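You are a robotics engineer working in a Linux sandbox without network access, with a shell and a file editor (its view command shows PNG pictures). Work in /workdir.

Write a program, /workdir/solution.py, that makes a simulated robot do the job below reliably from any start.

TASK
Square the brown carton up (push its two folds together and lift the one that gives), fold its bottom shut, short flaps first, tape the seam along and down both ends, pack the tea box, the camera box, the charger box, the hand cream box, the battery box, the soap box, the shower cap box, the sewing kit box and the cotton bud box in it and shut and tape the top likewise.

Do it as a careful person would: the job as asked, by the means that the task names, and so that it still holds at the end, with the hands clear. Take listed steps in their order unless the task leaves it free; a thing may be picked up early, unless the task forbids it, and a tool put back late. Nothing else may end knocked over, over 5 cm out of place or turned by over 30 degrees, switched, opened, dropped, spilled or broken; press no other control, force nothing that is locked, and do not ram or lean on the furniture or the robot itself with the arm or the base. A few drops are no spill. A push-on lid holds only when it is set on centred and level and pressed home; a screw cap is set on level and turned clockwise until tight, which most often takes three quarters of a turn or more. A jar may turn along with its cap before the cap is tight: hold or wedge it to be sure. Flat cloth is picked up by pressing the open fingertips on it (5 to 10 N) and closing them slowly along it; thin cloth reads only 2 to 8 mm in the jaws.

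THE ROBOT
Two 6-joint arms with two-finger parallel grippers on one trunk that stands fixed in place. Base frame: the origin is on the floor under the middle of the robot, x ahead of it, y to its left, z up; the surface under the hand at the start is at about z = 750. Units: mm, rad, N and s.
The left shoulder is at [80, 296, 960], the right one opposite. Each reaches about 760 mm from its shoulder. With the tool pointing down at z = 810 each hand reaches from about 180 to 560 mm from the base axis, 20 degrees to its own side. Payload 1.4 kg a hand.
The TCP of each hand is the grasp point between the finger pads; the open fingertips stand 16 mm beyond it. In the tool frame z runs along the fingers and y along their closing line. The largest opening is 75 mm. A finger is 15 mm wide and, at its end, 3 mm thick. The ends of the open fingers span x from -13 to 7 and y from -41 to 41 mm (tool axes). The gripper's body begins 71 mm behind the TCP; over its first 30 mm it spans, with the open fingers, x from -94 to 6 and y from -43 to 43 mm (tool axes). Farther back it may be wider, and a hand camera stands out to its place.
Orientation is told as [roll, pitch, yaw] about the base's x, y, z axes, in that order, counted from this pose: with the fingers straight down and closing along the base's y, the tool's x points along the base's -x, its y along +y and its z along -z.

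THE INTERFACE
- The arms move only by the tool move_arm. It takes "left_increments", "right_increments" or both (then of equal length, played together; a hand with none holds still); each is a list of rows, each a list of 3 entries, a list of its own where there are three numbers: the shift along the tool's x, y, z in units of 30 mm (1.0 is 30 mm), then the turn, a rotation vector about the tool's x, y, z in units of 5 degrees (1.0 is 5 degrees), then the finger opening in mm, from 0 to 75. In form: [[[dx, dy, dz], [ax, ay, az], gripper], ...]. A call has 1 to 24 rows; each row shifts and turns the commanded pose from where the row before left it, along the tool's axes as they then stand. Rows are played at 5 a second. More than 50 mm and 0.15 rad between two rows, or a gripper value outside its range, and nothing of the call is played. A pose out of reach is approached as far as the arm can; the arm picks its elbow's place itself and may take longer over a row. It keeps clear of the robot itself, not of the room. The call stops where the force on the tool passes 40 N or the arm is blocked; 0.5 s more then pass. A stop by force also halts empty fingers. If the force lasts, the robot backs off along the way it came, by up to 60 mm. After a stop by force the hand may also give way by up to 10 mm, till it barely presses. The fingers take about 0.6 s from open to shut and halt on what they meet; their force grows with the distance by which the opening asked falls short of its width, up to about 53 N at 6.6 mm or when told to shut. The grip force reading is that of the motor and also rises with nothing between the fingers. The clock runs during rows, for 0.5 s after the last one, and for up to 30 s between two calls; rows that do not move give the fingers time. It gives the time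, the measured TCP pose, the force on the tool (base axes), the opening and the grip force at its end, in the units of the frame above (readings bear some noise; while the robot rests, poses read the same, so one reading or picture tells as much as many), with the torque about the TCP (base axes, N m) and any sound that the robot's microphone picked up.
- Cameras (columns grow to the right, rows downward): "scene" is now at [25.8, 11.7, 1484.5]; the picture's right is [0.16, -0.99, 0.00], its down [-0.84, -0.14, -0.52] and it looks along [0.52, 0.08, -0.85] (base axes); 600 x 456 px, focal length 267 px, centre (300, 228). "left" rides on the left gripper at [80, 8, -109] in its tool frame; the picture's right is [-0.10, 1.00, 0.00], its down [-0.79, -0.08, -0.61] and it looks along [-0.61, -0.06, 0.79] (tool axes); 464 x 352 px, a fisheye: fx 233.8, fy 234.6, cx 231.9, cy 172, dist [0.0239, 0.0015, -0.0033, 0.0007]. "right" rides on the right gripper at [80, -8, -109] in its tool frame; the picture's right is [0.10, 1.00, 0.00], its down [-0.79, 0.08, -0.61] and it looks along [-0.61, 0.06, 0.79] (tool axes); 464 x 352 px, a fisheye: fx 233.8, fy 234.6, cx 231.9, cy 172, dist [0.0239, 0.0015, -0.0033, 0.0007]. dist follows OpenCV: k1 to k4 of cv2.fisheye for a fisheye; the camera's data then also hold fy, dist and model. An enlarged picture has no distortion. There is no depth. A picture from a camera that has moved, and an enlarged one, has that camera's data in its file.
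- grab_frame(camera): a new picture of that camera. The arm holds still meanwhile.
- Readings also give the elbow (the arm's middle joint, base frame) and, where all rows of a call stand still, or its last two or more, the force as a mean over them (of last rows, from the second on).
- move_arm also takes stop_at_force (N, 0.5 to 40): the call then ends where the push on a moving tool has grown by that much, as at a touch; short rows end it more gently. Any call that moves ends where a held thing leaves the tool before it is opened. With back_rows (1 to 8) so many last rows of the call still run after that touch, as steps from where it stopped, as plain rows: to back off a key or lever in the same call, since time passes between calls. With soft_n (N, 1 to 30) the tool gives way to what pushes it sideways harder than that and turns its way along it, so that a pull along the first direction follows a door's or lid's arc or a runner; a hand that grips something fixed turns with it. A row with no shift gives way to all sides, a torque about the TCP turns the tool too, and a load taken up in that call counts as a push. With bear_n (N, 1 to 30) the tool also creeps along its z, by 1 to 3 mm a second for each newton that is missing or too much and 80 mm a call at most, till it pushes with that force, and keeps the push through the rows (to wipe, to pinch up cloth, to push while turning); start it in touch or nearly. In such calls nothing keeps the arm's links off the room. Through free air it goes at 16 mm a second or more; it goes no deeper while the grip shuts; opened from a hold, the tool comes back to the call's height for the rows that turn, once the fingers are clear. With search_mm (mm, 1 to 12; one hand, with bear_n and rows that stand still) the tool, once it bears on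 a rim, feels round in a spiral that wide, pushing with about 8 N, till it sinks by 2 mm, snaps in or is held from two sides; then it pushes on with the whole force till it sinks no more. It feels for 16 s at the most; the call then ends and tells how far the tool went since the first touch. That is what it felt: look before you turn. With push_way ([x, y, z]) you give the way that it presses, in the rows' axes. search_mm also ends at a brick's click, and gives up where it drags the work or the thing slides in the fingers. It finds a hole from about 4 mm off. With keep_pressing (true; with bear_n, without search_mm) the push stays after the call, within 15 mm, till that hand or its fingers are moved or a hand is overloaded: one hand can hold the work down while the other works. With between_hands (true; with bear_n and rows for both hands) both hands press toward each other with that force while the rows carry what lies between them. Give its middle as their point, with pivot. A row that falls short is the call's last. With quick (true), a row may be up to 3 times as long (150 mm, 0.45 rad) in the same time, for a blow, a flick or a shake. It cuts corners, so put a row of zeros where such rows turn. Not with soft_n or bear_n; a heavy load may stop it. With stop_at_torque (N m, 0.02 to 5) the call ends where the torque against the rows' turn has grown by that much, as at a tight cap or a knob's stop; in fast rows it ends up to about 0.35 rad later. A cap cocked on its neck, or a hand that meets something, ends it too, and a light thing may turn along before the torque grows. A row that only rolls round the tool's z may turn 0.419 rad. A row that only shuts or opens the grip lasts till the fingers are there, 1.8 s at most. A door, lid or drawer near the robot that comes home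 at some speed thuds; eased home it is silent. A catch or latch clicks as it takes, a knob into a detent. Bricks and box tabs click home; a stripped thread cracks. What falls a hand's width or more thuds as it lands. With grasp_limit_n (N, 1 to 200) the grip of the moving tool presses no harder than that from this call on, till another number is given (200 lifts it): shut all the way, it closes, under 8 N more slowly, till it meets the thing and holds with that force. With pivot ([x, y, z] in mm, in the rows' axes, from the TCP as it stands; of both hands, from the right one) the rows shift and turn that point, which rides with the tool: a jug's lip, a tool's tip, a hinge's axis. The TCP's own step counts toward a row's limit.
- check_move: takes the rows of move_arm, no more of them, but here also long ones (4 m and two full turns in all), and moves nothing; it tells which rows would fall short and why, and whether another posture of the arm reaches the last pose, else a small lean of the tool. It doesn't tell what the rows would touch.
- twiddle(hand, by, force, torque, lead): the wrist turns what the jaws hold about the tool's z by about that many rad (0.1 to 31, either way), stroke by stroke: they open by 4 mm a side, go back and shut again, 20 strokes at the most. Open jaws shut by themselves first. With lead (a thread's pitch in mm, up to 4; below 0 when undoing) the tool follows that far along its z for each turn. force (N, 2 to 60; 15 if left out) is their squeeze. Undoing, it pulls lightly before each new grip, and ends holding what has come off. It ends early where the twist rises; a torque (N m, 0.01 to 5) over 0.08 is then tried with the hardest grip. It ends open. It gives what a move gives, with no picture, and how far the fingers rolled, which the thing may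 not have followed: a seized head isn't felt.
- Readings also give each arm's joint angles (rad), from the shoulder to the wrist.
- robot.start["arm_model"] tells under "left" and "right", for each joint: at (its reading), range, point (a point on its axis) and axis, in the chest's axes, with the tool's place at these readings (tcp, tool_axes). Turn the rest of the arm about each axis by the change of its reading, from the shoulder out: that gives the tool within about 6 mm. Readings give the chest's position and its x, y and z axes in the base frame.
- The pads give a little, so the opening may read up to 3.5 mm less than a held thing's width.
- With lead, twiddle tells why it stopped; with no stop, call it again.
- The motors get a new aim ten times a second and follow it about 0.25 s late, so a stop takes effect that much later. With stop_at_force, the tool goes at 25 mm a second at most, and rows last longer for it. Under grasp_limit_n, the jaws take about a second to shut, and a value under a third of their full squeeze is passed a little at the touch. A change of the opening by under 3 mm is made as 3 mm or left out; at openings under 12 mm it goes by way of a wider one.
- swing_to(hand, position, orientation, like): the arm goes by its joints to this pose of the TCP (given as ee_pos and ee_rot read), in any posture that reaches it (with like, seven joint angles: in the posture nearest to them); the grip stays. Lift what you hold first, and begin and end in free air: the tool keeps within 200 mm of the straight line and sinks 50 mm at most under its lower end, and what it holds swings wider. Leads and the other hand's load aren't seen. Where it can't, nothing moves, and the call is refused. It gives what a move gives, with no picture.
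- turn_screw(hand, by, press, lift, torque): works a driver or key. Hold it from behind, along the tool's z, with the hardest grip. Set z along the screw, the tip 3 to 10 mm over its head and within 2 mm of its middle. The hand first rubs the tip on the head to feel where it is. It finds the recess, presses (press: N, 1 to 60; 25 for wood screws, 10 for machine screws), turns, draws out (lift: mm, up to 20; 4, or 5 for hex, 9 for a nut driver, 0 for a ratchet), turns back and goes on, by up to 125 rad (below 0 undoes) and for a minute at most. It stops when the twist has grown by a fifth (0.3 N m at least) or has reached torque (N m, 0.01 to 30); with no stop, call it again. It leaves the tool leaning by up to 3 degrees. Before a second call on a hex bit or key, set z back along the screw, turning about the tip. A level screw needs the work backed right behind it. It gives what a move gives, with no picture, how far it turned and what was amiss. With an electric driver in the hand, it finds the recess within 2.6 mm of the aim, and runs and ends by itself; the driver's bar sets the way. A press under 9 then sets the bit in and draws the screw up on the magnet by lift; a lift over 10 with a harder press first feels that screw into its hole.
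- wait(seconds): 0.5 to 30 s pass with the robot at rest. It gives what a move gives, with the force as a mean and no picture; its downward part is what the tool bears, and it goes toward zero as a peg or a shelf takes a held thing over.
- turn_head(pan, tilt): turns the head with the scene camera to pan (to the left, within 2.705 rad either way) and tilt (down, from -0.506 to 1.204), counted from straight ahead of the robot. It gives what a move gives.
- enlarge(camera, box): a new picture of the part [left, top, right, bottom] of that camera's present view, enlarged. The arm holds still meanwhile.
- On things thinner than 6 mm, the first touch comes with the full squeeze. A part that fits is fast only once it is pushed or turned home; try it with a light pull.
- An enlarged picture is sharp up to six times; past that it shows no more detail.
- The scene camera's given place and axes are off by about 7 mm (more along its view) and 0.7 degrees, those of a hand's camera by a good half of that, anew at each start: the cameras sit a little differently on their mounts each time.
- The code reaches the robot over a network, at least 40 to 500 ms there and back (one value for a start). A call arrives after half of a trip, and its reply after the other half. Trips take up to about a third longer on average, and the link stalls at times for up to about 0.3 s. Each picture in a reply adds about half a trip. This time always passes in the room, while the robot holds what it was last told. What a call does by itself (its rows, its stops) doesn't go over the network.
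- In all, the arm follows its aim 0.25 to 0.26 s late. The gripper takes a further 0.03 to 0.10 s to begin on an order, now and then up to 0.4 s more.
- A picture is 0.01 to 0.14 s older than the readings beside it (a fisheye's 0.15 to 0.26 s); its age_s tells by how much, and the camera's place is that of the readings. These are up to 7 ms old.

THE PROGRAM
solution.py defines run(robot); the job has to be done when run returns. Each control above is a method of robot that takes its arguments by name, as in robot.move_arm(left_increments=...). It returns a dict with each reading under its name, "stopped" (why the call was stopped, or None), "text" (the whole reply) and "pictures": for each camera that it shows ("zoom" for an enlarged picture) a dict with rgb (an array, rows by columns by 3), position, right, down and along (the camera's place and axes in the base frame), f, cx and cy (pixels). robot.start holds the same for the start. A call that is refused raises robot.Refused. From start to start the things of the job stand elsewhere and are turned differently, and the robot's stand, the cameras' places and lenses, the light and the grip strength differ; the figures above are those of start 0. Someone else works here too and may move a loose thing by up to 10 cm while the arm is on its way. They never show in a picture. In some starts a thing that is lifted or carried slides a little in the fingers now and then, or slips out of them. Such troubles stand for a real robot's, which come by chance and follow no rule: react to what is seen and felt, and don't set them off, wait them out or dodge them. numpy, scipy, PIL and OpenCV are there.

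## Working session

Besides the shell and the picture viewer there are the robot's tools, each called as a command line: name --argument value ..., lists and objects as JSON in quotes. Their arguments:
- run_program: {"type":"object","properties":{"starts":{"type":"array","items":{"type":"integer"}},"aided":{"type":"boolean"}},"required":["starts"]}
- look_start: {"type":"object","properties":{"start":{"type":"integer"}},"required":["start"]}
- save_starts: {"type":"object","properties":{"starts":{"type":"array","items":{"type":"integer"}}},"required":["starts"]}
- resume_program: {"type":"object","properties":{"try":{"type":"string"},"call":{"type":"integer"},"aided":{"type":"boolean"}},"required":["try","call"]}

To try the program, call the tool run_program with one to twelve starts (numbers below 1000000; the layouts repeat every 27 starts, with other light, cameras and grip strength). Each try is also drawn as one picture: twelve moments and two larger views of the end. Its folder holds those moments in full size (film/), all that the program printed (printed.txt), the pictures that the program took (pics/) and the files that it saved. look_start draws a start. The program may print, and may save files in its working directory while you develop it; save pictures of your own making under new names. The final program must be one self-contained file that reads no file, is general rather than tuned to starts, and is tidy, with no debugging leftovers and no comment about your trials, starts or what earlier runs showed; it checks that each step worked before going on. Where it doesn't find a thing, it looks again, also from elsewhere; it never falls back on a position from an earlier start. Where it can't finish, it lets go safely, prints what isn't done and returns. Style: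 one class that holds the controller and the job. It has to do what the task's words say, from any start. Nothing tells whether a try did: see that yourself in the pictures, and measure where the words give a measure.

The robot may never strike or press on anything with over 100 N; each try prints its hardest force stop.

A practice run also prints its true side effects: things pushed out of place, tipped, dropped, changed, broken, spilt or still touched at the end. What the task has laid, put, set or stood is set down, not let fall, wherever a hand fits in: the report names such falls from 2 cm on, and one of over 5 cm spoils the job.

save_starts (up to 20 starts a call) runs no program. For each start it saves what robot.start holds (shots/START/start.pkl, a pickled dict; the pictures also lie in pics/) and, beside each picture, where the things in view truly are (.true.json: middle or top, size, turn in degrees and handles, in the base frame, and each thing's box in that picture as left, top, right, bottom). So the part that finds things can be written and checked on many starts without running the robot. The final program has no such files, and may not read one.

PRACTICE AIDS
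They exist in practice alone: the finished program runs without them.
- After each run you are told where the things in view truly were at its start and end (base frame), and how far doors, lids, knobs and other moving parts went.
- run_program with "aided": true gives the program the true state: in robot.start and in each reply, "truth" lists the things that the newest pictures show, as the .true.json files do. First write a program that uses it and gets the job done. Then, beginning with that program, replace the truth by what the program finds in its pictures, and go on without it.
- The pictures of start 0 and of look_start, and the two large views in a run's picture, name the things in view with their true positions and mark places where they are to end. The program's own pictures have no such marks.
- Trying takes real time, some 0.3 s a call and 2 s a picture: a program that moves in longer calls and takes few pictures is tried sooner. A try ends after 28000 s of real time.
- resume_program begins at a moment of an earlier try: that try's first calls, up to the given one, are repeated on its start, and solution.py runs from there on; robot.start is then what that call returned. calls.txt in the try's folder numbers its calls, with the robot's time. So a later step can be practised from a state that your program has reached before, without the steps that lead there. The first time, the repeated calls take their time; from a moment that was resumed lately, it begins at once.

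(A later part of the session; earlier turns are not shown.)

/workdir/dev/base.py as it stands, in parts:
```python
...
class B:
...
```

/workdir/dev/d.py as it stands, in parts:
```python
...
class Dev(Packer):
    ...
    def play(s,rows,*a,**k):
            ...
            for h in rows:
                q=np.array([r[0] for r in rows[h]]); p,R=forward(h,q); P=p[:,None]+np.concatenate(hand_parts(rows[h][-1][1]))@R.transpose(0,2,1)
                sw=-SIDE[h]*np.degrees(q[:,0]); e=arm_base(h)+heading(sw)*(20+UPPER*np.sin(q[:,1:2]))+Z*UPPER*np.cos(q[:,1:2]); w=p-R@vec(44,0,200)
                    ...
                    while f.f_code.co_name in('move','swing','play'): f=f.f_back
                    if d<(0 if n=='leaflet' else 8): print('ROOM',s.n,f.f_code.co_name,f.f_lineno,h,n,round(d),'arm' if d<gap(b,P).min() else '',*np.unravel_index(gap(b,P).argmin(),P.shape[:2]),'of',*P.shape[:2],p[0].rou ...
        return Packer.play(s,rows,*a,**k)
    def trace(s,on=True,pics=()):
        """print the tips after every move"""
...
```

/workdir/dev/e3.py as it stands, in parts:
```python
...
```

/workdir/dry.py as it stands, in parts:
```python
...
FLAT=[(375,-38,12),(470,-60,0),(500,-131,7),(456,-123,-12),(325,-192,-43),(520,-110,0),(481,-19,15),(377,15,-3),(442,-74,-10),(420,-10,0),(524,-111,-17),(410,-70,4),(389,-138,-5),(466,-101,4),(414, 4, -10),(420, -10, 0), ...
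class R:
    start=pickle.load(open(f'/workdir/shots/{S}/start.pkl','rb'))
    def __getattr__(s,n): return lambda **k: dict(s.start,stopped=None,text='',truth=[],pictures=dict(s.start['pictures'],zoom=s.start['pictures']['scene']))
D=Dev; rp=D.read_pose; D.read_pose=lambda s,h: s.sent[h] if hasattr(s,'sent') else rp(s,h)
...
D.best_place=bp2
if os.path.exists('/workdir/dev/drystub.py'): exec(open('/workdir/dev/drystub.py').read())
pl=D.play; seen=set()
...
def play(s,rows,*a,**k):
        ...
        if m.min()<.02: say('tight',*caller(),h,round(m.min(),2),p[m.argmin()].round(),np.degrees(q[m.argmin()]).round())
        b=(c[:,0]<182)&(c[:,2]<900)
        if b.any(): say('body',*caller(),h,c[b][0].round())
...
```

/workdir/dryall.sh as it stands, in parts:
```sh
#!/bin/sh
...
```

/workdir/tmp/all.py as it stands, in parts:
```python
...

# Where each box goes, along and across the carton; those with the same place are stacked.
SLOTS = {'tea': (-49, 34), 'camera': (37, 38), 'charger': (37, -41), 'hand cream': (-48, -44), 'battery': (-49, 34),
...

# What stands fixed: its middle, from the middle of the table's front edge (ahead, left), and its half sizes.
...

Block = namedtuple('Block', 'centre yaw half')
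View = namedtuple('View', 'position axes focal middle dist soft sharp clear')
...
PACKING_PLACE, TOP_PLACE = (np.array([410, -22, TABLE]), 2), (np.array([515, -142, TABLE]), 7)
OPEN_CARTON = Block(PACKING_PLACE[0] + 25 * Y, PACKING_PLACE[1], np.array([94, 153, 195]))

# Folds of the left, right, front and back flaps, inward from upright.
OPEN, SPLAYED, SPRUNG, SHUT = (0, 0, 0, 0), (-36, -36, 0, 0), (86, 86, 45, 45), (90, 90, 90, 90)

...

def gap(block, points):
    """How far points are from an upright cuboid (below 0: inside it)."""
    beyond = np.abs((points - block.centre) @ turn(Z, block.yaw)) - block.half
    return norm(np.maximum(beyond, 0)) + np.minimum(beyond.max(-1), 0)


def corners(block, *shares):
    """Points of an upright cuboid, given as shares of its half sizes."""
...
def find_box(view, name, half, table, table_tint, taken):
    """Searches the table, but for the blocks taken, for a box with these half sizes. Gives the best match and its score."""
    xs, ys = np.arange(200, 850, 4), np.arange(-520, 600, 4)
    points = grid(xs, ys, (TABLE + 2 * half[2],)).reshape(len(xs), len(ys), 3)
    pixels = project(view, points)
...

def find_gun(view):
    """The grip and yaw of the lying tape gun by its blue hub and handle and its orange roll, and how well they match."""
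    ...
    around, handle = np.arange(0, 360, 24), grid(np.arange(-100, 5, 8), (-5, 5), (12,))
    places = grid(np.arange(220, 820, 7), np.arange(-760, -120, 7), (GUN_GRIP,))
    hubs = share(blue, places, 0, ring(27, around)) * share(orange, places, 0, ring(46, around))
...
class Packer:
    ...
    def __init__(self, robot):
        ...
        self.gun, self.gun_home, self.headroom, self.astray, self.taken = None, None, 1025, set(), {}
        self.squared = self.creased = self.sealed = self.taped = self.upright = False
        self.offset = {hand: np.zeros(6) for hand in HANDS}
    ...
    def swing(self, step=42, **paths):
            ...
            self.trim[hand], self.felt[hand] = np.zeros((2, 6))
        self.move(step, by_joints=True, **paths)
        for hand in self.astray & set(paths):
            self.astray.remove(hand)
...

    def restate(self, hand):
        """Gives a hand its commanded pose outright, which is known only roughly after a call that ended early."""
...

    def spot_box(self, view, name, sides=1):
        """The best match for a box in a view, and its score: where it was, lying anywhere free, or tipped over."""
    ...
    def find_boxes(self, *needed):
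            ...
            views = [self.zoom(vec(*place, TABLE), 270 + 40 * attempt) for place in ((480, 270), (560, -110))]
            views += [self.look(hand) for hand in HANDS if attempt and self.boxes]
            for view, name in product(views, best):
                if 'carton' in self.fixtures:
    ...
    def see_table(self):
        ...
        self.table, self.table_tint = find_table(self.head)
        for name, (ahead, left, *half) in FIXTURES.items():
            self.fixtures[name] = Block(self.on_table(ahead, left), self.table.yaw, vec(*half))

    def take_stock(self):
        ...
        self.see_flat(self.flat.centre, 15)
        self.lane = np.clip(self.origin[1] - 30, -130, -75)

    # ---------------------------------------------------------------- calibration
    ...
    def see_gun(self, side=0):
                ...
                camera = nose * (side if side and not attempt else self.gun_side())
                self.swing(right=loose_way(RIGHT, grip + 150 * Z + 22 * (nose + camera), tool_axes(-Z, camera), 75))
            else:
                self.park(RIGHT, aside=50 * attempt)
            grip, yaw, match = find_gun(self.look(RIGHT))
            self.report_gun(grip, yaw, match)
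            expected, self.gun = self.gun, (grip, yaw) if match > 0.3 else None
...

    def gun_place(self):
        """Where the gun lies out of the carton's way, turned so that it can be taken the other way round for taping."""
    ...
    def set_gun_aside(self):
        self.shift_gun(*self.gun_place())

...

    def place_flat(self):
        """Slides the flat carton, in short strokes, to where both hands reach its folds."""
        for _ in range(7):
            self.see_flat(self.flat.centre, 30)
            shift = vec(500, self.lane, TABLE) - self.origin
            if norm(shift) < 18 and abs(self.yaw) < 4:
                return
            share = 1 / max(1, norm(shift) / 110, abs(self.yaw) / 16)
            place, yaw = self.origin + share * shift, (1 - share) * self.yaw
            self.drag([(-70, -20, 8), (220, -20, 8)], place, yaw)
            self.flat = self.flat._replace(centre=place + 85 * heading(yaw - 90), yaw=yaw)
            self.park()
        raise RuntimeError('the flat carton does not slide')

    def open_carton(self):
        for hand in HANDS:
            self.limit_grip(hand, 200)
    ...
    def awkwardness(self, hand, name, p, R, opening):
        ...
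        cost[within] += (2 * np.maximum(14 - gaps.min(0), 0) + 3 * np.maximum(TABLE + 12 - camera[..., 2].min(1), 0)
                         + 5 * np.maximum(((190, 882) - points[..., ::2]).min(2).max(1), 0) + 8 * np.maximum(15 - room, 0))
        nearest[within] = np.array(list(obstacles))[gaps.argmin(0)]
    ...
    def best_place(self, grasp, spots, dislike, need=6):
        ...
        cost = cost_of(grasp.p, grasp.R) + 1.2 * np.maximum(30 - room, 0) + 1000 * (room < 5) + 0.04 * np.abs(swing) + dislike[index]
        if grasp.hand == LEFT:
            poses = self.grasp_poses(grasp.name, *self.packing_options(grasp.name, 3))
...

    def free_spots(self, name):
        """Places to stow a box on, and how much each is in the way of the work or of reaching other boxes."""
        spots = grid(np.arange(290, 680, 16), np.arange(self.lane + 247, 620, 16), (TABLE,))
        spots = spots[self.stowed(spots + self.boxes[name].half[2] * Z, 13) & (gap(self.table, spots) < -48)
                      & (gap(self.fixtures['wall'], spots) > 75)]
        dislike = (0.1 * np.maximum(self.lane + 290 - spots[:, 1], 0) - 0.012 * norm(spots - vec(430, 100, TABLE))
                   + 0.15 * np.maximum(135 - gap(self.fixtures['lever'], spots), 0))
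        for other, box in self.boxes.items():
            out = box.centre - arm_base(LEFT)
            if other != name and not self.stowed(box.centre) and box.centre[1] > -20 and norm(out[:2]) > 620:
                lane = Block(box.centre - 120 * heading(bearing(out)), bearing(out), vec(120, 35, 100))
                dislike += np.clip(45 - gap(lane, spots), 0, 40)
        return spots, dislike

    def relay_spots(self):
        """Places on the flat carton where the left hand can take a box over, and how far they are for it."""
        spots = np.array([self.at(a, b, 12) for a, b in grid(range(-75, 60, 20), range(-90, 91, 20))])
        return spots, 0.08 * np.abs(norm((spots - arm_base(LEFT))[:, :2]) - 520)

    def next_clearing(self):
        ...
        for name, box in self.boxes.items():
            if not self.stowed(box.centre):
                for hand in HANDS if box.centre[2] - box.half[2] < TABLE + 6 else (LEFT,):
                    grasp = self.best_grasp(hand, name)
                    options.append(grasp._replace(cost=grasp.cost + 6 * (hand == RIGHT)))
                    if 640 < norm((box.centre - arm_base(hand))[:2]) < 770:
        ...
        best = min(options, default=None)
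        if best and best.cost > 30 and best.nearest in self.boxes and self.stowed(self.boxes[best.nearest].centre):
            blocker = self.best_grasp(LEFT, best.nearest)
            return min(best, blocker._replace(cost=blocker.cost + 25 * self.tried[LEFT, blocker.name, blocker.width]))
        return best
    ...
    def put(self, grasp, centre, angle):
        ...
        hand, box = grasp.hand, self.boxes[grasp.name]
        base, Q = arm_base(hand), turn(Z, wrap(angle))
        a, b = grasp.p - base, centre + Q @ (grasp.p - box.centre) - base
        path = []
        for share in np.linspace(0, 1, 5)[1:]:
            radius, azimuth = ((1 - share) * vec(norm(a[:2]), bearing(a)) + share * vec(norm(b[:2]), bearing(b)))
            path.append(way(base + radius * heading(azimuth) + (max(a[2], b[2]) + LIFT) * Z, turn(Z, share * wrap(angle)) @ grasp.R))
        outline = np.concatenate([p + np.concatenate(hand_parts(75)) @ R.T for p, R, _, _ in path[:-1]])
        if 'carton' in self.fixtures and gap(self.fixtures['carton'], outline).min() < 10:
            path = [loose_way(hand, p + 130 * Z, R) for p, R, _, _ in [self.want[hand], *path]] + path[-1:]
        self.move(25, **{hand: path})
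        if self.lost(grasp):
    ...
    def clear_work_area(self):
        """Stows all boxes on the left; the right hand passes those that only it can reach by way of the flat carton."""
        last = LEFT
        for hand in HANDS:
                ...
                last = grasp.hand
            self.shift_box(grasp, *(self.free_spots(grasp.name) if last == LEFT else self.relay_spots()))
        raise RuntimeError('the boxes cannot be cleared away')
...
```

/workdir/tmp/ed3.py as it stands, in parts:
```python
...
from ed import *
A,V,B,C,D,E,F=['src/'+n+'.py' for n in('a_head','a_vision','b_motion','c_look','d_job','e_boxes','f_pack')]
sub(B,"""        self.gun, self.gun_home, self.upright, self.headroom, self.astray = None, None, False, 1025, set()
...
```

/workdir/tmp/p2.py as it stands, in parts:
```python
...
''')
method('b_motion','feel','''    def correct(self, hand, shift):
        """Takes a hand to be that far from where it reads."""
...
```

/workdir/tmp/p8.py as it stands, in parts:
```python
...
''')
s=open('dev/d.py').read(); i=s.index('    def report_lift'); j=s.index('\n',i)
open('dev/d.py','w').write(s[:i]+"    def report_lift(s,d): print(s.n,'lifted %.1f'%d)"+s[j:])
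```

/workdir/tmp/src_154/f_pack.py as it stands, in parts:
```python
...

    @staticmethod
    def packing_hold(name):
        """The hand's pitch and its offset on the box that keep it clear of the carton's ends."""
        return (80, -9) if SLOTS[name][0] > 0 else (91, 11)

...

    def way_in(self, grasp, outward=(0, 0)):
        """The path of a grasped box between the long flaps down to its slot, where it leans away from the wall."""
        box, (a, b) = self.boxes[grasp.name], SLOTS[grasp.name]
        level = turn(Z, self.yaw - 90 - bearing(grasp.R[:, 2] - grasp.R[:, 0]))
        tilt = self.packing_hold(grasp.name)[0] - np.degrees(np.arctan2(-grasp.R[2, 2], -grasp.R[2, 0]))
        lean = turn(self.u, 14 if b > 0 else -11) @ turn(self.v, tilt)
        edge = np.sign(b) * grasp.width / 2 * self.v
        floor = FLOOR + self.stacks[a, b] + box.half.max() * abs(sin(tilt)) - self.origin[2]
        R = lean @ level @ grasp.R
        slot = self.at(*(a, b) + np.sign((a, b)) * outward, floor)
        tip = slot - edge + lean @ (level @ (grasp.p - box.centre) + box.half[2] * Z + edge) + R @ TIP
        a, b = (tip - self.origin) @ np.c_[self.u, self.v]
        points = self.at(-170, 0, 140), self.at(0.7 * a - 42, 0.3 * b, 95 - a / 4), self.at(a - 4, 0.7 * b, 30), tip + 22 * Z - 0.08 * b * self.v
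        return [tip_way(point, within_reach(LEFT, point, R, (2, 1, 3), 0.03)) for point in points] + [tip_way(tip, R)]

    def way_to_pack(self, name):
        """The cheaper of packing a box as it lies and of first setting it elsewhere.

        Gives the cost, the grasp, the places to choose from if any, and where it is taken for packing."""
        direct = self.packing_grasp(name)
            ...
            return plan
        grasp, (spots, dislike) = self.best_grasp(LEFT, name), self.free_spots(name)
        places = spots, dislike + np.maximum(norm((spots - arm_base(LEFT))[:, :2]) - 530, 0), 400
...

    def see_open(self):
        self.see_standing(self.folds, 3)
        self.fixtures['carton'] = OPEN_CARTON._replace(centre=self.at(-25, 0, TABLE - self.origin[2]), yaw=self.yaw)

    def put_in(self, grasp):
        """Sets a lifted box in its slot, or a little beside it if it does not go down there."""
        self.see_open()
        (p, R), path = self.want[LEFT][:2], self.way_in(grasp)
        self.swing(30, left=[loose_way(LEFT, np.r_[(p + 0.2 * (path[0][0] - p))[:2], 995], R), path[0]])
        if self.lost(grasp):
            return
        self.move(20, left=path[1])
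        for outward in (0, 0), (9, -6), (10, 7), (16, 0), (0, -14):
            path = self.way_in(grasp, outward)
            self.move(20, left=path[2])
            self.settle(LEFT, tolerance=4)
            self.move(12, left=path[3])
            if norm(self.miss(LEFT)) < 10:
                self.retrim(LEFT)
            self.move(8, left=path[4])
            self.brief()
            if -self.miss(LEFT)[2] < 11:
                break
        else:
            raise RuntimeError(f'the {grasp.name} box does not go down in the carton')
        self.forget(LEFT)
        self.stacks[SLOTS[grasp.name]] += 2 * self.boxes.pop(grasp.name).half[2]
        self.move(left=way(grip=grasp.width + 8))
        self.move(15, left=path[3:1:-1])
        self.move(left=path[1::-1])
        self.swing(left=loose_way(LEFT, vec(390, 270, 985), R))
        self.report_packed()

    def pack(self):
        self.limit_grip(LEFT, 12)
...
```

```bash
cd /workdir && cp -r src tmp/src_155 && grep -n "lane" src/*.py dev/*.py dry.py | cut -c1-150; python3 - <<'E'
import sys; sys.path.insert(0,'dev')
from ed import *
sub('c_look',"""        self.lane = np.clip(self.origin[1] - 30, -130, -75)
""","""        self.lay_out()

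    def lay_out(self):
        \"\"\"Chooses where the carton is squared, where the tape gun lies ready, and on which hand's side the boxes wait.\"\"\"
        askew = max(-10 - self.table.yaw, 0)
        lane = np.clip(self.origin[1] - 30, -130, -75) + 3.9 * askew
        self.flat_place = vec(500 - 0.7 * askew, lane, TABLE), -0.56 * askew
        for azimuth in np.arange(np.degrees(np.arcsin((lane - 215) / 450)), -90, -2):
            self.gun_place = np.r_[(arm_base(RIGHT) + 450 * heading(azimuth))[:2], GUN_GRIP], azimuth + 70
            if gap(self.fixtures['leaflet'], corners(gun_block(*self.gun_place), (-1, 0, 1), (-1, 1), (0,))).min() > 10:
                break
        self.packer = max(HANDS, key=lambda hand: len(self.stowing_spots(hand, 15)))
""")
sub('a_xgun',"def find_gun(",'''def gun_block(grip, yaw):
    """The space that the lying gun takes up."""
    return Block(grip + turn(Z, yaw) @ vec(46, 18, 0), yaw, vec(154, 63, 30))


def find_gun(''')
method('d_job','gun_place','')
sub('d_job',"self.gun_place()","self.gun_place",0)
method('d_job','place_flat','''
    def place_flat(self):
        """Slides the flat carton, in short strokes, to where both hands reach its folds."""
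        for _ in range(8):
            self.see_flat(self.flat.centre, 30)
            shift, angle = self.flat_place[0] - self.origin, self.flat_place[1] - self.yaw
            if norm(shift) < 18 and abs(angle) < 4:
                return
            share = 1 / max(1, norm(shift) / 110, abs(angle) / 16)
            place, yaw = self.origin + share * shift, self.yaw + share * angle
            spots = (220, -20, 8), (180, 0, 8), (150, 25, 8), (90, 30, 8)
            self.drag([(-70, -20, 8), max(spots, key=lambda spot: min(self.at(*spot)[0], 280))], place, yaw)
            self.flat = self.flat._replace(centre=place + 85 * heading(yaw - 90), yaw=yaw)
            self.park()
        raise RuntimeError('the flat carton does not slide')
''')
method('e_boxes','stowed','''
    def stowed(self, hand, centre, margin=0):
        """Whether a box there is clear of all that is done with the carton and the gun, and easy for a hand to reach."""
        origin, yaw = self.flat_place
        squaring = np.abs((centre - origin - 85 * heading(yaw - 90)) @ turn(Z, yaw))
        room = [np.maximum(squaring[..., 0] - 185, squaring[..., 1] - 290 - 3 * squaring[..., 2]), gap(WORK_AREA, centre) - 45,
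                gap(OPEN_CARTON, centre) - 58, gap(gun_block(*self.gun_place), centre) - 25,
                635 - norm((centre - arm_base(hand))[..., :2])]
        return np.min(room, 0) > margin

    def stowing_spots(self, hand, half_height):
        spots = grid(np.arange(-94, 690, 16), np.arange(-700, 620, 16), (TABLE,))
        return spots[self.stowed(hand, spots + half_height * Z, 13) & (gap(self.table, spots) < -48) & (gap(PLATFORM, spots) > 50)
                     & (gap(self.fixtures['wall'], spots) > 75) & (gap(self.fixtures['leaflet'], spots) > 35)]
''')
method('e_boxes','free_spots','''
    def free_spots(self, name):
        """Places to stow a box on, and how much each is in the way of the work or of reaching other boxes."""
        hand, side = self.packer, SIDE[self.packer]
        spots = self.stowing_spots(hand, self.boxes[name].half[2])
        beyond_fold = side * (spots - self.flat_place[0]) @ heading(self.flat_place[1] + 90) - 205 + 85 * side
        dislike = (0.1 * np.clip(170 - beyond_fold, 0, 45) - 0.012 * norm(spots - vec(430, 100 * side, TABLE))
                   + 0.15 * np.maximum(125 - gap(self.fixtures['lever'], spots), 0))
        for other, box in self.boxes.items():
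            out = box.centre - arm_base(hand)
            if other != name and not self.stowed(hand, box.centre) and side * box.centre[1] > -20 and norm(out[:2]) > 620:
                lane = Block(box.centre - 120 * heading(bearing(out)), bearing(out), vec(120, 35, 100))
                dislike += np.clip(45 - gap(lane, spots), 0, 40)
        return spots, dislike
''')
sub('e_boxes',"where the left hand can take a box over","where the packing hand can take a box over")
sub('e_boxes',"norm((spots - arm_base(LEFT))[:, :2]) - 520","norm((spots - arm_base(self.packer))[:, :2]) - 520")
sub('e_boxes',"if not self.stowed(box.centre):","if not self.stowed(self.packer, box.centre):")
sub('e_boxes',"else (LEFT,):","else (self.packer,):")
sub('e_boxes',"6 * (hand == RIGHT)","6 * (hand != self.packer)")
sub('e_boxes',"self.stowed(self.boxes[best.nearest].centre)","self.stowed(self.packer, self.boxes[best.nearest].centre)")
sub('e_boxes',"self.best_grasp(LEFT, best.nearest)","self.best_grasp(self.packer, best.nearest)")
sub('e_boxes',"self.tried[LEFT, blocker.name","self.tried[self.packer, blocker.name")
sub('e_boxes',"if grasp.hand == LEFT:","if grasp.hand == self.packer:")
sub('e_boxes','''"""Stows all boxes on the left; the right hand passes those that only it can reach by way of the flat carton."""
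        last = LEFT''','''"""Stows all boxes on the packing hand's side; the other hand passes them by way of the flat carton."""
        last = self.packer''')
sub('e_boxes',"if last == LEFT else","if last == self.packer else")
sub('e_boxes',"5 * np.maximum(((190, 882) - points[..., ::2]).min(2).max(1), 0)","5 * np.maximum(-gap(PLATFORM, points).min(1), 0)")
sub('a_head',"""np.array([94, 153, 195]))
""","""np.array([94, 153, 195]))
WORK_AREA = Block(np.array([452, -112, TABLE]), 0, np.array([155, 172, 195]))
PLATFORM = Block(np.array([0, 0, TABLE]), 0, np.array([190, 465, 132]))
""")
# mirrored packing
s=open('src/f_pack.py').read()
s=s.replace('''    @staticmethod
    def packing_hold(name):''','''    def packing_hold(self, name):''').replace("if SLOTS[name][0] > 0 else (91, 11)","if SLOTS[name][0] * SIDE[self.packer] > 0 else (91, 11)")
open('src/f_pack.py','w').write(s)
E
grep -n "LEFT\|left" src/f_pack.py | cut -c1-60 | wc -l; python3 tmp/pk.py 154 | tail -12 | cut -c1-200
```

```text
src/c_look.py:143:        self.lane = np.clip(self.origin[1] - 30, -130, -75)
src/d_job.py:119:        azimuth = np.degrees(np.arcsin((self.lane - 215) / 450))
src/d_job.py:147:            shift = vec(500, self.lane, TABLE) - self.origin
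src/e_boxes.py:102:        return ((centre[..., 1] > self.lane + 205 + margin + 3 * (centre[..., 2] - TABLE))
src/e_boxes.py:107:        spots = grid(np.arange(290, 680, 16), np.arange(self.lane + 247, 620, 16), (TABLE,))
src/e_boxes.py:110:        dislike = (0.1 * np.maximum(self.lane + 290 - spots[:, 1], 0) - 0.012 * norm(spots - vec(430, 100, TABLE))
src/e_boxes.py:115:                lane = Block(box.centre - 120 * heading(bearing(out)), bearing(out), vec(120, 35, 100))
src/e_boxes.py:116:                dislike += np.clip(45 - gap(lane, spots), 0, 40)
24
154_start1048  sho[0,0,8]
154_start1053  cam[-2,-2,11]
154_start1063  han[1,-1,7]
```

```bash
cd /workdir && python3 - <<'E'
import sys; sys.path.insert(0,'dev')
from ed import *
sub('f_pack','''    def packing_hold(self, name):''','''    @staticmethod
    def packing_hold(name):''')
sub('f_pack',"if SLOTS[name][0] * SIDE[self.packer] > 0 else","if SLOTS[name][0] > 0 else")
sub('a_head',"# Where each box goes, along and across the carton; those","# Where each box goes, along the carton (away from the packing hand) and across it; those")
method('f_pack','way_in','''
    def way_in(self, grasp, outward=(0, 0)):
        """The path of a grasped box between the long flaps down to its slot, where it leans away from the wall."""
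        def at(a, b, z):
            return self.at(side * a, b, z)

        box, (a, b), side = self.boxes[grasp.name], SLOTS[grasp.name], SIDE[grasp.hand]
        level = turn(Z, self.yaw - 90 * side - bearing(grasp.R[:, 2] - grasp.R[:, 0]))
        tilt = self.packing_hold(grasp.name)[0] - np.degrees(np.arctan2(-grasp.R[2, 2], -grasp.R[2, 0]))
        lean = turn(self.u, 14 if b > 0 else -11) @ turn(self.v, side * tilt)
        edge = np.sign(b) * grasp.width / 2 * self.v
        floor = FLOOR + self.stacks[a, b] + box.half.max() * abs(sin(tilt)) - self.origin[2]
        R = lean @ level @ grasp.R
        slot = at(*(a, b) + np.sign((a, b)) * outward, floor)
        tip = slot - edge + lean @ (level @ (grasp.p - box.centre) + box.half[2] * Z + edge) + R @ TIP
        a, b = (tip - self.origin) @ np.c_[side * self.u, self.v]
        points = at(-170, 0, 140), at(0.7 * a - 42, 0.3 * b, 95 - a / 4), at(a - 4, 0.7 * b, 30), tip + 22 * Z - 0.08 * b * self.v
        return [tip_way(point, within_reach(grasp.hand, point, R, (2, 1, 3), 0.03)) for point in points] + [tip_way(tip, R)]
''')
method('f_pack','see_open','''
    def see_open(self):
        self.see_standing(self.folds, 3)
        self.fixtures['carton'] = Block(self.at(-25 * SIDE[self.packer], 0, TABLE - self.origin[2]), self.yaw, OPEN_CARTON.half)
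''')
method('f_pack','put_in','''
    def put_in(self, grasp):
        """Sets a lifted box in its slot, or a little beside it if it does not go down there."""
        self.see_open()
        hand, path = grasp.hand, self.way_in(grasp)
        p, R = self.want[hand][:2]
        self.swing(30, **{hand: [loose_way(hand, np.r_[(p + 0.2 * (path[0][0] - p))[:2], 995], R), path[0]]})
        if self.lost(grasp):
            return
        self.move(20, **{hand: path[1]})
        for outward in (0, 0), (9, -6), (10, 7), (16, 0), (0, -14):
            path = self.way_in(grasp, outward)
            self.move(20, **{hand: path[2]})
            self.settle(hand, tolerance=4)
            self.move(12, **{hand: path[3]})
            if norm(self.miss(hand)) < 10:
                self.retrim(hand)
            self.move(8, **{hand: path[4]})
            self.brief()
            if -self.miss(hand)[2] < 11:
                break
        else:
            raise RuntimeError(f'the {grasp.name} box does not go down in the carton')
        self.forget(hand)
        self.stacks[SLOTS[grasp.name]] += 2 * self.boxes.pop(grasp.name).half[2]
        self.move(**{hand: way(grip=grasp.width + 8)})
        self.move(15, **{hand: path[3:1:-1]})
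        self.move(**{hand: path[1::-1]})
        self.swing(**{hand: loose_way(hand, vec(390, 270 * SIDE[hand], 985), R)})
        self.report_packed()
''')
s=open('src/f_pack.py').read().replace('LEFT','self.packer'); open('src/f_pack.py','w').write(s)
sub('e_boxes',"""        room = [np.maximum(squaring[..., 0] - 185, squaring[..., 1] - 290 - 3 * squaring[..., 2]), gap(WORK_AREA, centre) - 45,
                gap(OPEN_CARTON, centre) - 58, gap(gun_block(*self.gun_place), centre) - 25,
                635 - norm((centre - arm_base(hand))[..., :2])]
""","""        reach = norm((centre - arm_base(hand))[..., :2])
        room = [np.maximum(squaring[..., 0] - 185, squaring[..., 1] - 290 - 3 * squaring[..., 2]), 635 - reach, reach - 170,
                gap(WORK_AREA, centre) - 45, gap(OPEN_CARTON, centre) - 58, gap(gun_block(*self.gun_place), centre) - 35]
""")
sub('e_boxes',"(gap(PLATFORM, spots) > 50)","(gap(PLATFORM, spots) > 60)")
sub('a_head',"WORK_AREA = Block(np.array([452, -112, TABLE]), 0, np.array([155, 172, 195]))","WORK_AREA = Block(np.array([377, -112, TABLE]), 0, np.array([230, 172, 195]))")
sub('dev/drystub.py',"GUN={0","GUN={4:(-8,-537,-20),0")
sub('dev/d.py',"    def trace(s,on","""    def lay_out(s):
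        Packer.lay_out(s); print('LAYOUT',s.packer,[len(s.stowing_spots(h,15)) for h in HANDS],*s.flat_place,*s.gun_place)
    def trace(s,on""")
E
./dryall.sh >/dev/null;  grep -h LAYOUT tmp/dry/*.txt | cut -c7-25 | tr '\n' ' '; python3 dry.py 4 2>&1 | cut -c1-250 | head -40
```

```text
 left [433, 12] [50  left [307, 8] [500  left [190, 10] [ 5  left [355, 15] [ 5  left [268, 18] [ 5  left [208, 10] [ 5  left [411, 13] [50  left [411, 12] [50  left [360, 5] [500  left [367, 66] [ 5  left [237, 5] [ 50  left [369, 31] [ 5  left [190, 10] [ 5  left [360, 5] [500  left [457, 27] [50  left [303, 34] [ 5  left [363, 63] [50  left [436, 6] [500  left [507, 58] [50  left [226, 6] [ 50  left [226, 16] [ 5  left [237, 7] [ 50  left [343, 1] [500  left [503, 58] [50  left [253, 20] [ 5  left [428, 27] [50 LAYOUT right [1, 225] [475.    9.2 750. ] -19.992000000000004 [ 276.9 -694.4  780. ] 8.789129344704556
  body grasp_gun 1153 right [ -46. -523.  898.]
ROOM 19 shift_gun 1172 right leaflet -17  18 47 of 21 69 [  37. -553.  791.] [ 277. -694.  802.]
ROOM 21 release 1096 right leaflet -3  0 38 of 2 69 [ 277. -694.  793.] [ 277. -694.  784.]
ROOM 22 release 1098 right leaflet -7  9 17 of 11 69 [ 277. -694.  780.] [ 277. -694.  830.]
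ROOM 23 release 1099 right leaflet -7  1 17 of 3 69 [ 277. -694.  857.] [ 277. -694.  910.]
ROOM 24 see_gun 1126 right leaflet -7  0 17 of 1 69 [ 277. -694.  930.] [ 277. -694.  930.]
ROOM 25 park 1083 right leaflet -45  4 23 of 12 69 [ 298. -667.  948.] [ 310. -339. 1041.]
cha:r0 ROOM 36 put 2025 right leaflet -51 arm 19 25 of 42 69 [473. -62. 834.] [   2. -698.  834.]
  body lower 1988 right [  19. -583.  894.]
  body lower 1990 right [  19. -583.  872.]
  body put 2031 right [  19. -583.  864.]
ROOM 43 aim 1940 right leaflet -50  20 38 of 31 69 [   2. -698.  875.] [407.  72. 875.]
cam:r1 ROOM 52 put 2025 right leaflet -50  22 29 of 50 69 [430.  40. 845.] [ -77. -617.  845.]
ROOM 59 aim 1940 right leaflet -50  20 44 of 30 69 [ -77. -617.  875.] [ 589. -189.  875.]
han:r1 ROOM 68 put 2025 right leaflet -53 arm 10 6 of 35 69 [ 600. -200.  836.] [  98. -696.  836.]
ROOM 74 aim 1940 right leaflet -50  9 37 of 15 69 [  98. -696.  875.] [ 434. -303.  875.]
bat:r3   body put 2025 right [ 179. -489.  868.]
ROOM 82 put 2025 right leaflet -37  6 36 of 26 69 [ 452. -333.  829.] [  29. -601.  829.]
  body aim 1940 right [ -87. -521.  891.]
ROOM 88 aim 1940 right leaflet -50  25 30 of 35 69 [  29. -602.  852.] [525.  44. 875.]
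soa:r3 ROOM 97 put 2025 right leaflet -50  21 49 of 39 69 [536.  47. 829.] [ 125. -569.  829.]
ROOM 103 aim 1940 right leaflet -50  10 38 of 21 69 [ 125. -571.  852.] [ 535. -220.  875.]
sho:r5 ROOM 112 put 2025 right leaflet -50  9 36 of 22 69 [ 546. -262.  829.] [ 221. -555.  829.]
ROOM 118 aim 1940 right leaflet -49  7 24 of 24 69 [ 221. -556.  852.] [589. -51. 875.]
sew:r6 ROOM 127 put 2025 right leaflet -19  14 36 of 24 69 [595. -45. 828.] [ 318. -471.  828.]
  near lower 1990 right 0 cam bwall
  near put 2031 right 0 cam bwall
tea:rP12 tea:l16 tea:r10 Traceback (most recent call last):
  File "tmp/all.py", line 2219, in attempt
    step()
    ~~~~^^
  File "dev/e1.py", line 10, in g
    r=f(s,*a); s.tr=0; s.ck(t)
  File "tmp/all.py", line 2071, in clear_work_area
    self.shift_box(grasp, *(self.free_spots(grasp.name) if last == self.packer else self.relay_spots()))
    ~~~~~~~~~~~~~~^^^^^^^^^^^^^^^^^^^^^^^^^^^^^^^^^^^^^^^^^^^^^^^^^^^^^^^^^^^^^^^^^^^^^^^^^^^^^^^^^^^^^^
  File "tmp/all.py", line 2055, in shift_box
    self.put(grasp, centre, angle)
    ~~~~~~~~^^^^^^^^^^^^^^^^^^^^^^
```

```bash
cd /workdir && python3 - <<'E'
import sys; sys.path.insert(0,'dev')
from ed import *
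sub('a_head',"""# What stands fixed: its middle, from the middle of the table's front edge (ahead, left), and its half sizes.
# The door's lever counts as a roomy column, since the hands come down from above.
FIXTURES = {'leaflet': (535, 0, 50, 240, 300), 'wall': (100, 660, 700, 50, 600), 'lever': (-97, 588, 86, 46, 600)}""",
"""# What stands fixed: its middle, from the middle of the table's front edge (ahead, left), its half sizes and its lean.
# The door's lever counts as a roomy column, since the hands come down from above.
FIXTURES = {'leaflet': (630, 0, 150, 235, 290, 0.42), 'wall': (100, 660, 700, 50, 600, 0), 'lever': (-97, 588, 86, 46, 600, 0)}""")
sub('a_head',"Block = namedtuple('Block', 'centre yaw half')","Block = namedtuple('Block', 'centre yaw half lean', defaults=[0])")
method('a_head','gap','''
def gap(block, points):
    """How far points are from a cuboid, which may lean back (below 0: inside it)."""
    local = (points - block.centre) @ (turn(Z, block.yaw) - block.lean * np.outer(Z, X))
    beyond = np.abs(local) - block.half
    return norm(np.maximum(beyond, 0)) + np.minimum(beyond.max(-1), 0)
''')
sub('a_head',"def corners(",'''def hand_gap(block, p, R):
    """How far the open hand is from a cuboid in each of many poses."""
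    return gap(block, p[..., None, :] + np.concatenate(hand_parts(75)) @ np.swapaxes(R, -1, -2)).min(-1)


def corners(''')
sub('c_look',"(ahead, left, *half) in","(ahead, left, *half, lean) in")
sub('c_look',"self.table.yaw, vec(*half))","self.table.yaw, vec(*half), lean)")
sub('c_look',"(-1, 1), (0,))).min() > 10:","(-1, 1), (0,))).min() > 40:")
sub('b_motion',"""        self.move(step, by_joints=True, **paths)
""","""        self.move(step, by_joints=True, **{hand: self.skirted(hand, path, True) for hand, path in paths.items()})
""")
sub('b_motion',"    def restate(",'''    def skirted(self, hand, path, by_joints):
        """The path, drawn in and up toward the arm's base where the hand would brush the leaflet."""
        ways, leaflet, around = self.filled(hand, path), self.fixtures.get('leaflet'), []
        if not leaflet:
            return path
        needed = min(25, hand_gap(leaflet, *ways[0][:2]), hand_gap(leaflet, *ways[-1][:2])) - 10
        for a, b in zip(ways, ways[1:]):
            for k, (p, R) in enumerate(zip(*forward(hand, self.leg(hand, a, b, 8, by_joints)[1:])), 1):
                if hand_gap(leaflet, p, R) < needed:
                    places = p + np.outer(range(0, 400, 10), unit((arm_base(hand) - p) * (1, 1, 0)) + 0.8 * Z)
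                    around.append(loose_way(hand, places[np.argmax(hand_gap(leaflet, places, R) > 30)], R, b[2]))
                elif k == 8:
                    around.append(b)
        return around

    def restate(''')
sub('e_boxes',"""        outline = np.concatenate([p + np.concatenate(hand_parts(75)) @ R.T for p, R, _, _ in path[:-1]])
        if 'carton' in self.fixtures and gap(self.fixtures['carton'], outline).min() < 10:
""","""        if 'carton' in self.fixtures and min(hand_gap(self.fixtures['carton'], *step[:2]) for step in path[:-1]) < 10:
""")
sub('e_boxes',"self.move(25, **{hand: path})","self.move(25, **{hand: self.skirted(hand, path, False)})")
sub('dry.py',"b=(c[:,0]<182)&(c[:,2]<900)","b=hand_gap(Block(vec(45,0,750),0,vec(125,445,105)),p,R)<8")
sub('dev/d.py',"P=p[:,None]+np.concatenate(hand_parts(rows[h][-1][1]))@R.transpose(0,2,1)","""H=np.concatenate(hand_parts(rows[h][-1][1]))
                if s.load[h][0]: H=np.r_[H,np.r_[grid(range(-108,20,16),(-12,12),(-16,16)),grid((140,187,200),(10,33,45),(-25,25)),np.concatenate([vec(82,-25,z)+55*heading(np.arange(0,360,30)) for z in(-25,25)])]*np.sign([s.load[h][1][0]]*2+[1])]
                P=p[:,None]+H@R.transpose(0,2,1)""")
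sub('dev/d.py',"if d<(0 if n=='leaflet' else 8)","if d<5")
E
python3 dry.py 4 2>&1 | grep -v "near\|lean" | cut -c1-250 | head -50
```

```text
LAYOUT right [1, 186] [475.    9.2 750. ] -19.992000000000004 [ 144.4 -742.   780. ] -9.210870655295452
bat:r0 cha:r0 sho:r0 cam:r1 han:r1 soa:r3 Traceback (most recent call last):
  File "tmp/all.py", line 2239, in attempt
    step()
    ~~~~^^
  File "dev/e1.py", line 10, in g
    r=f(s,*a); s.tr=0; s.ck(t)
  File "tmp/all.py", line 2091, in clear_work_area
    self.shift_box(grasp, *(self.free_spots(grasp.name) if last == self.packer else self.relay_spots()))
    ~~~~~~~~~~~~~~^^^^^^^^^^^^^^^^^^^^^^^^^^^^^^^^^^^^^^^^^^^^^^^^^^^^^^^^^^^^^^^^^^^^^^^^^^^^^^^^^^^^^^
  File "tmp/all.py", line 2075, in shift_box
    self.put(grasp, centre, angle)
    ~~~~~~~~^^^^^^^^^^^^^^^^^^^^^^
  File "tmp/all.py", line 2045, in put
    self.move(25, **{hand: self.skirted(hand, path, False)})
                           ~~~~~~~~~~~~^^^^^^^^^^^^^^^^^^^
  File "tmp/all.py", line 703, in skirted
    for k, (p, R) in enumerate(zip(*forward(hand, self.leg(hand, a, b, 8, by_joints)[1:])), 1):
                                                  ~~~~~~~~^^^^^^^^^^^^^^^^^^^^^^^^^^
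  File "tmp/all.py", line 730, in leg
    raise RuntimeError(f'the {hand} hand cannot reach {np.round(b[0])}')
RuntimeError: the right hand cannot reach [ 567. -153.  829.]

During handling of the above exception, another exception occurred:

Traceback (most recent call last):
  File "/workdir/dry.py", line 78, in <module>
    run(R()); print('dry ok')
    ~~~^^^^^
  File "dev/e1.py", line 27, in run
    s.work()
    ~~~~~~^^
  File "tmp/all.py", line 2259, in work
    while undone and self.attempt(steps[undone[0]]):
                     ~~~~~~~~~~~~^^^^^^^^^^^^^^^^^^
  File "dev/e1.py", line 26, in <lambda>
    Dev.attempt=lambda _,step:attempt(step)
                              ~~~~~~~^^^^^^
  File "dev/e1.py", line 25, in attempt
    return Packer.attempt(s,step)
           ~~~~~~~~~~~~~~^^^^^^^^
  File "tmp/all.py", line 2241, in attempt
    except troubles as trouble:
TypeError: catching classes that do not inherit from BaseException is not allowed
```

```bash
cd /workdir && python3 - <<'E'
import sys; sys.path.insert(0,'dev')
from ed import *
sub('e_boxes',"""        base, Q = arm_base(hand), turn(Z, wrap(angle))
        a, b = grasp.p - base, centre + Q @ (grasp.p - box.centre) - base
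        path = []
        for share in np.linspace(0, 1, 5)[1:]:
            radius, azimuth = ((1 - share) * vec(norm(a[:2]), bearing(a)) + share * vec(norm(b[:2]), bearing(b)))
            path.append(way(base + radius * heading(azimuth) + (max(a[2], b[2]) + LIFT) * Z, turn(Z, share * wrap(angle)) @ grasp.R))
""","""        base = arm_base(hand)
        a, b = grasp.p - base, centre + turn(Z, angle) @ (grasp.p - box.centre) - base
        sweep, path = bearing(b) - bearing(a), []
        for share in np.linspace(0, 1, 5)[1:]:
            out = ((1 - share) * norm(a[:2]) + share * norm(b[:2])) * heading(bearing(a) + share * sweep)
            path.append(way(base + out + (max(a[2], b[2]) + LIFT) * Z, turn(Z, share * (sweep + wrap(angle - sweep))) @ grasp.R))
""")
sub('dry.py',"class R:\n","class R:\n    class Refused(Exception): pass\n")
E
python3 dry.py 4 2>&1 | grep -v "near\|lean" | cut -c1-250 | head -50
```

```text
LAYOUT right [1, 186] [475.    9.2 750. ] -19.992000000000004 [ 144.4 -742.   780. ] -9.210870655295452
tea:rP12 tea:l16 tea:r10 ROOM 0 place tea 38
ROOM 190 square_up 1277 left wall -7  8 48 of 9 69 [ 343.  323. 1029.] [513. 159. 855.]
ROOM 190 square_up 1277 left lever -2 arm 8 56 of 9 69 [ 343.  323. 1029.] [513. 159. 855.]
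ROOM 191 square_up 1278 left wall -6  0 48 of 3 69 [513. 158. 834.] [512. 157. 790.]
ROOM 191 square_up 1278 left lever 2  0 56 of 3 69 [513. 158. 834.] [512. 157. 790.]
ROOM 192 square_up 1280 left wall -4  0 48 of 4 69 [512. 156. 784.] [510. 151. 765.]
ROOM 194 square_up 1284 left wall 0  1 48 of 3 69 [510. 151. 765.] [510. 151. 765.]
ROOM 195 lift 1271 left wall -7  8 48 of 9 69 [510. 152. 765.] [510. 152. 765.]
ROOM 197 lift 1271 left wall -11  5 48 of 6 69 [510. 152. 765.] [510. 152. 765.]
ROOM 198 lift 1271 left wall -23  16 48 of 17 69 [510. 152. 765.] [511. 153. 764.]
TROUBLE 199 open_carton:1239 square_up:1298 move:677 leg:730
Trouble: the left hand cannot reach [565. 302. 935.]
ROOM 203 let_go 2220 left wall -23  0 48 of 2 69 [511. 153. 764.] [511. 153. 764.]
ROOM 204 let_go 2229 left wall -46  5 48 of 6 69 [511. 153. 764.] [508. 188. 791.]
ROOM 204 let_go 2229 left lever -20 arm 5 54 of 6 69 [511. 153. 764.] [508. 188. 791.]
ROOM 205 rise 1112 left wall -49  3 48 of 6 69 [518. 189. 831.] [ 506.  188. 1035.]
ROOM 205 rise 1112 left lever -39 arm 2 56 of 6 69 [518. 189. 831.] [ 506.  188. 1035.]
ROOM 206 park 1104 left wall -20  0 48 of 8 69 [ 489.  205. 1039.] [ 310.  339. 1041.]
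ROOM 209 square_up 1277 left wall -7  8 48 of 9 69 [ 343.  323. 1029.] [513. 159. 855.]
ROOM 209 square_up 1277 left lever -2 arm 8 56 of 9 69 [ 343.  323. 1029.] [513. 159. 855.]
ROOM 210 square_up 1278 left wall -6  0 48 of 3 69 [513. 158. 834.] [512. 157. 790.]
ROOM 210 square_up 1278 left lever 2  0 56 of 3 69 [513. 158. 834.] [512. 157. 790.]
ROOM 211 square_up 1280 left wall -4  0 48 of 4 69 [512. 156. 784.] [510. 151. 765.]
ROOM 213 square_up 1284 left wall 0  0 48 of 3 69 [510. 151. 765.] [510. 151. 765.]
ROOM 214 lift 1271 left wall -7  8 48 of 9 69 [510. 152. 765.] [510. 152. 765.]
ROOM 216 lift 1271 left wall -11  5 48 of 6 69 [510. 152. 765.] [510. 152. 765.]
ROOM 217 lift 1271 left wall -23  16 48 of 17 69 [510. 152. 765.] [511. 153. 764.]
TROUBLE 218 open_carton:1239 square_up:1298 move:677 leg:730
Trouble: the left hand cannot reach [565. 302. 935.]
ROOM 222 let_go 2220 left wall -23  0 48 of 2 69 [511. 153. 764.] [511. 153. 764.]
ROOM 223 let_go 2229 left wall -46  5 48 of 6 69 [511. 153. 764.] [508. 188. 791.]
ROOM 223 let_go 2229 left lever -20 arm 5 54 of 6 69 [511. 153. 764.] [508. 188. 791.]
ROOM 224 rise 1112 left wall -49  3 48 of 6 69 [518. 189. 831.] [ 506.  188. 1035.]
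ROOM 224 rise 1112 left lever -39 arm 2 56 of 6 69 [518. 189. 831.] [ 506.  188. 1035.]
ROOM 225 park 1104 left wall -20  0 48 of 8 69 [ 489.  205. 1039.] [ 310.  339. 1041.]
ROOM 228 square_up 1277 left wall -7  8 48 of 9 69 [ 343.  323. 1029.] [513. 159. 855.]
ROOM 228 square_up 1277 left lever -2 arm 8 56 of 9 69 [ 343.  323. 1029.] [513. 159. 855.]
ROOM 229 square_up 1278 left wall -6  0 48 of 3 69 [513. 158. 834.] [512. 157. 790.]
ROOM 229 square_up 1278 left lever 2  0 56 of 3 69 [513. 158. 834.] [512. 157. 790.]
ROOM 230 square_up 1280 left wall -4  0 48 of 4 69 [512. 156. 784.] [510. 151. 765.]
ROOM 232 square_up 1284 left wall 0  0 48 of 3 69 [510. 151. 765.] [510. 151. 765.]
ROOM 233 lift 1271 left wall -7  8 48 of 9 69 [510. 151. 765.] [510. 152. 765.]
ROOM 235 lift 1271 left wall -11  5 48 of 6 69 [510. 152. 765.] [510. 152. 765.]
ROOM 236 lift 1271 left wall -23  16 48 of 17 69 [510. 152. 765.] [511. 153. 764.]
TROUBLE 237 open_carton:1239 square_up:1298 move:677 leg:730
Trouble: the left hand cannot reach [565. 302. 935.]
ROOM 241 let_go 2220 left wall -23  0 48 of 2 69 [511. 153. 764.] [511. 153. 764.]
ROOM 242 let_go 2229 left wall -45  5 48 of 6 69 [511. 153. 764.] [508. 188. 791.]
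ROOM 242 let_go 2229 left lever -20 arm 5 54 of 6 69 [511. 153. 764.] [508. 188. 791.]
```

```bash
cd /workdir && cat > tmp/q.py <<'E'
exec(open('tmp/lay.py').read())
s=S[0]; s.table=Block(turn(Z,-45.7)@vec(141+256,54,750),-45.7,vec(252,600,100)); s.fixtures={}
for name,(a,l,*half,lean) in FIXTURES.items(): s.fixtures[name]=Block(s.on_table(a,l),-45.7,vec(*half),lean)
s.fixtures['lever']=s.fixtures['lever']._replace(centre=vec(*s.fixtures['lever'].centre[:2],1005),half=vec(75,38,40))
s.fixtures['plat']=Block(vec(45,0,750),0,vec(125,445,105)); s.length=270
res=[]
for x,y,yaw in grid(range(420,521,10),range(-110,21,10),range(-32,1,4)):
    s.set_frame(vec(x,y,750)+12*heading(yaw+90),yaw)
    L=[s.at_fold(LEFT,a,z,ZERO,40+m,3) for a,z,m in((-128,90,0),(-126,0,0),(-120,0,9.8),(-140,70,5),(-170,130,0))]
    Rr=[s.at_fold(RIGHT,a,z,ZERO,37,10) for a,z in((322,90),(320,0))]+[s.at_fold(RIGHT,120+170*cos(t),170*sin(t)-6,ZERO,37-t/10,10) for t in (30,60,98,135)]+[s.at_fold(RIGHT,210,215,ZERO,28,10)]
    st=s.at(0,135,0); L+=[s.on_short_flap(LEFT,st+120*Z,yaw,0,40,75,45,0,72),s.on_short_flap(LEFT,st,yaw,0,18,75,40,22,72),s.on_short_flap(LEFT,st,yaw,0,10,75,0,0,72)]
    o=[]
    for h,W in((LEFT,L),(RIGHT,Rr)):
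        p=np.array([w[0] for w in W]);R=np.array([w[1] for w in W]); o+=[100*inverse(h,p,R)[1].min(),min(hand_gap(b,p,R).min() for b in s.fixtures.values())]
    c=corners(Block(vec(x,y,750)+85*heading(yaw-90),yaw,vec(136,205,0)),(-1,1),(-1,1),(0,)); o.append(gap(s.fixtures['leaflet'],c).min())
    s.flat_place=vec(x,y,750),yaw; s.gun_place=vec(144,-742,780),-9
    res.append((min(o[0]*3,o[1],o[2]*3,o[3],o[4]),x,y,yaw,*o,len(s.stowing_spots(RIGHT,15))))
res=np.array(res)
for yaw in range(-32,1,4):
    r=res[res[:,3]==yaw]; print(r[np.argsort(-r[:,0])[:2]])
E
python3 tmp/q.py
```

```text
[[-46. 450. -50. -32. -10.  -7.  15. -46.  70. 150.]
 [-46. 450. -40. -32. -10. -14.  12. -46.  77. 153.]]
[[-26. 470. -90. -28.  -7.  12.  47. -26.  11. 142.]
 [-26. 470. -80. -28.  -6.   5.  43. -26.  18. 147.]]
[[ -2. 480. -70. -24.   9.  -2.  57.   4.   2. 151.]
 [ -5. 480. -80. -24.   9.   5.  60.   4.  -5. 147.]]
[[ -0. 470. -60. -20.   7.  -0.  65.  16.   1. 153.]
 [ -0. 470. -50. -20.   4.  -0.  62.  16.   9. 156.]]
[[ -5. 480. -40. -16.   7.  -3.  77.  23.  -5. 161.]
 [-10. 480. -30. -16.   4. -10.  74.  30.   2. 165.]]
[[-11. 480. -30. -12.  10. -11.  74.   8. -10. 163.]
 [-11. 480. -20. -12.   7. -11.  76.  15.  -3. 168.]]
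[[-12. 490.   0.  -8.   8. -12.  72.   1.  -6. 177.]
 [-13. 490. -10.  -8.  11.  -9.  71.  -6. -13. 170.]]
[[-16. 490.  20.  -4.   9. -16.  69.  -4.  -1. 187.]
 [-16. 490.  10.  -4.  13. -16.  68. -11.  -9. 181.]]
[[-18. 480.  20.   0.  20. -18.  64. -16.  -2. 183.]
 [-19. 470.  10.   0.  25. -19.  64. -16.  -3. 178.]]
```

```bash
cd /workdir && python3 - <<'E'
import sys; sys.path.insert(0,'dev')
from ed import *
sub('a_xgun',"np.arange(220, 820, 7), np.arange(-760, -120, 7)","np.arange(-60, 820, 7), np.arange(-830, -120, 7)")
sub('a_vision',"    xs, ys = np.arange(200, 850, 4), np.arange(-520, 600, 4)\n","""    outline = np.clip(corners(table, (-1, 1), (-1, 1), (0,))[:, :2], (-130, -730), (850, 600))
    xs, ys = map(np.arange, outline.min(0), outline.max(0), (4, 4))
""")
sub('c_look',"    def spot_box(",'''    def overlook(self, attempt):
        """The right hand camera's view from high up, farther round to the right with each attempt."""
        out = heading(-9 - 36 * (attempt % 3))
        self.swing(right=tip_way(np.r_[(arm_base(RIGHT) + 260 * out)[:2], self.headroom], tool_axes(0.3 * out - Z, -out)))
        return self.look(RIGHT)

    def spot_box(''')
sub('c_look',"            views += [self.look(hand) for hand in HANDS if attempt and self.boxes]\n","""            if attempt and self.boxes:
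                views += self.look(LEFT), self.overlook(attempt - (self.packer == LEFT))
                self.park(RIGHT)
""")
sub('d_job',"""tool_axes(-Z, camera), 75))
            else:
                self.park(RIGHT, aside=50 * attempt)
            grip, yaw, match = find_gun(self.look(RIGHT))
""","""tool_axes(-Z, camera), 75))
            grip, yaw, match = find_gun(self.look(RIGHT) if self.gun else self.overlook(attempt))
""")
sub('b_motion',"        self.squared = self.creased","        self.packer, self.flat_place, self.gun_place = LEFT, None, None\n        self.squared = self.creased")
sub('c_look',"-75) + 3.9 * askew","-75) + 2.2 * askew")
sub('c_look',"500 - 0.7 * askew","500 - 0.8 * askew")
E
cat > tmp/q2.py <<'E'
exec(open('tmp/lay.py').read())
for h in (1025,1065):
  for k in (.3,.2,.1,0):
    out=heading(-45); p,R=tip_way(np.r_[(arm_base(RIGHT)+260*out)[:2],h],tool_axes(k*out-Z,-out))[:2]; c=p+R@vec(80,0,-109)
    print(h,k,round(inverse(RIGHT,p,R)[1],2),'sees from r',round(norm((c-arm_base(RIGHT))[:2])+(c[2]-790)*np.tan(np.arctan(k)-.08)))
E
cat src/*.py > tmp/all.py; python3 tmp/q2.py; echo "STOP='cleared'" > dev/e3.py; dev/mk.sh tmp/all.py dev/d.py dev/e1.py dev/e3.py; python3 dry.py 4 2>&1 | grep -v "near\|lean" | cut -c1-250 | head -8
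```

```text
1025 0.3 0.25 sees from r 219
1025 0.2 0.15 sees from r 197
1025 0.1 0.06 sees from r 175
1025 0 -0.04 sees from r 151
1065 0.3 0.08 sees from r 227
1065 0.2 -0.01 sees from r 202
1065 0.1 -0.11 sees from r 176
1065 0 -0.22 sees from r 148
LAYOUT right [24, 157] [471.4 -51.5 750. ] -19.992000000000004 [ 151.4 -740.7  780. ] -8.308542602222374
bat:r0 cha:r0 cot:r0 sho:r0 cam:r1 han:r1 soa:r3 sew:r6 ROOM 0 place sewing kit 31
tea:rP12 tea:l16 tea:r10 ROOM 0 place tea 95
Traceback (most recent call last):
  File "/workdir/dry.py", line 79, in <module>
    run(R()); print('dry ok')
    ~~~^^^^^
  File "dev/e1.py", line 27, in run
```

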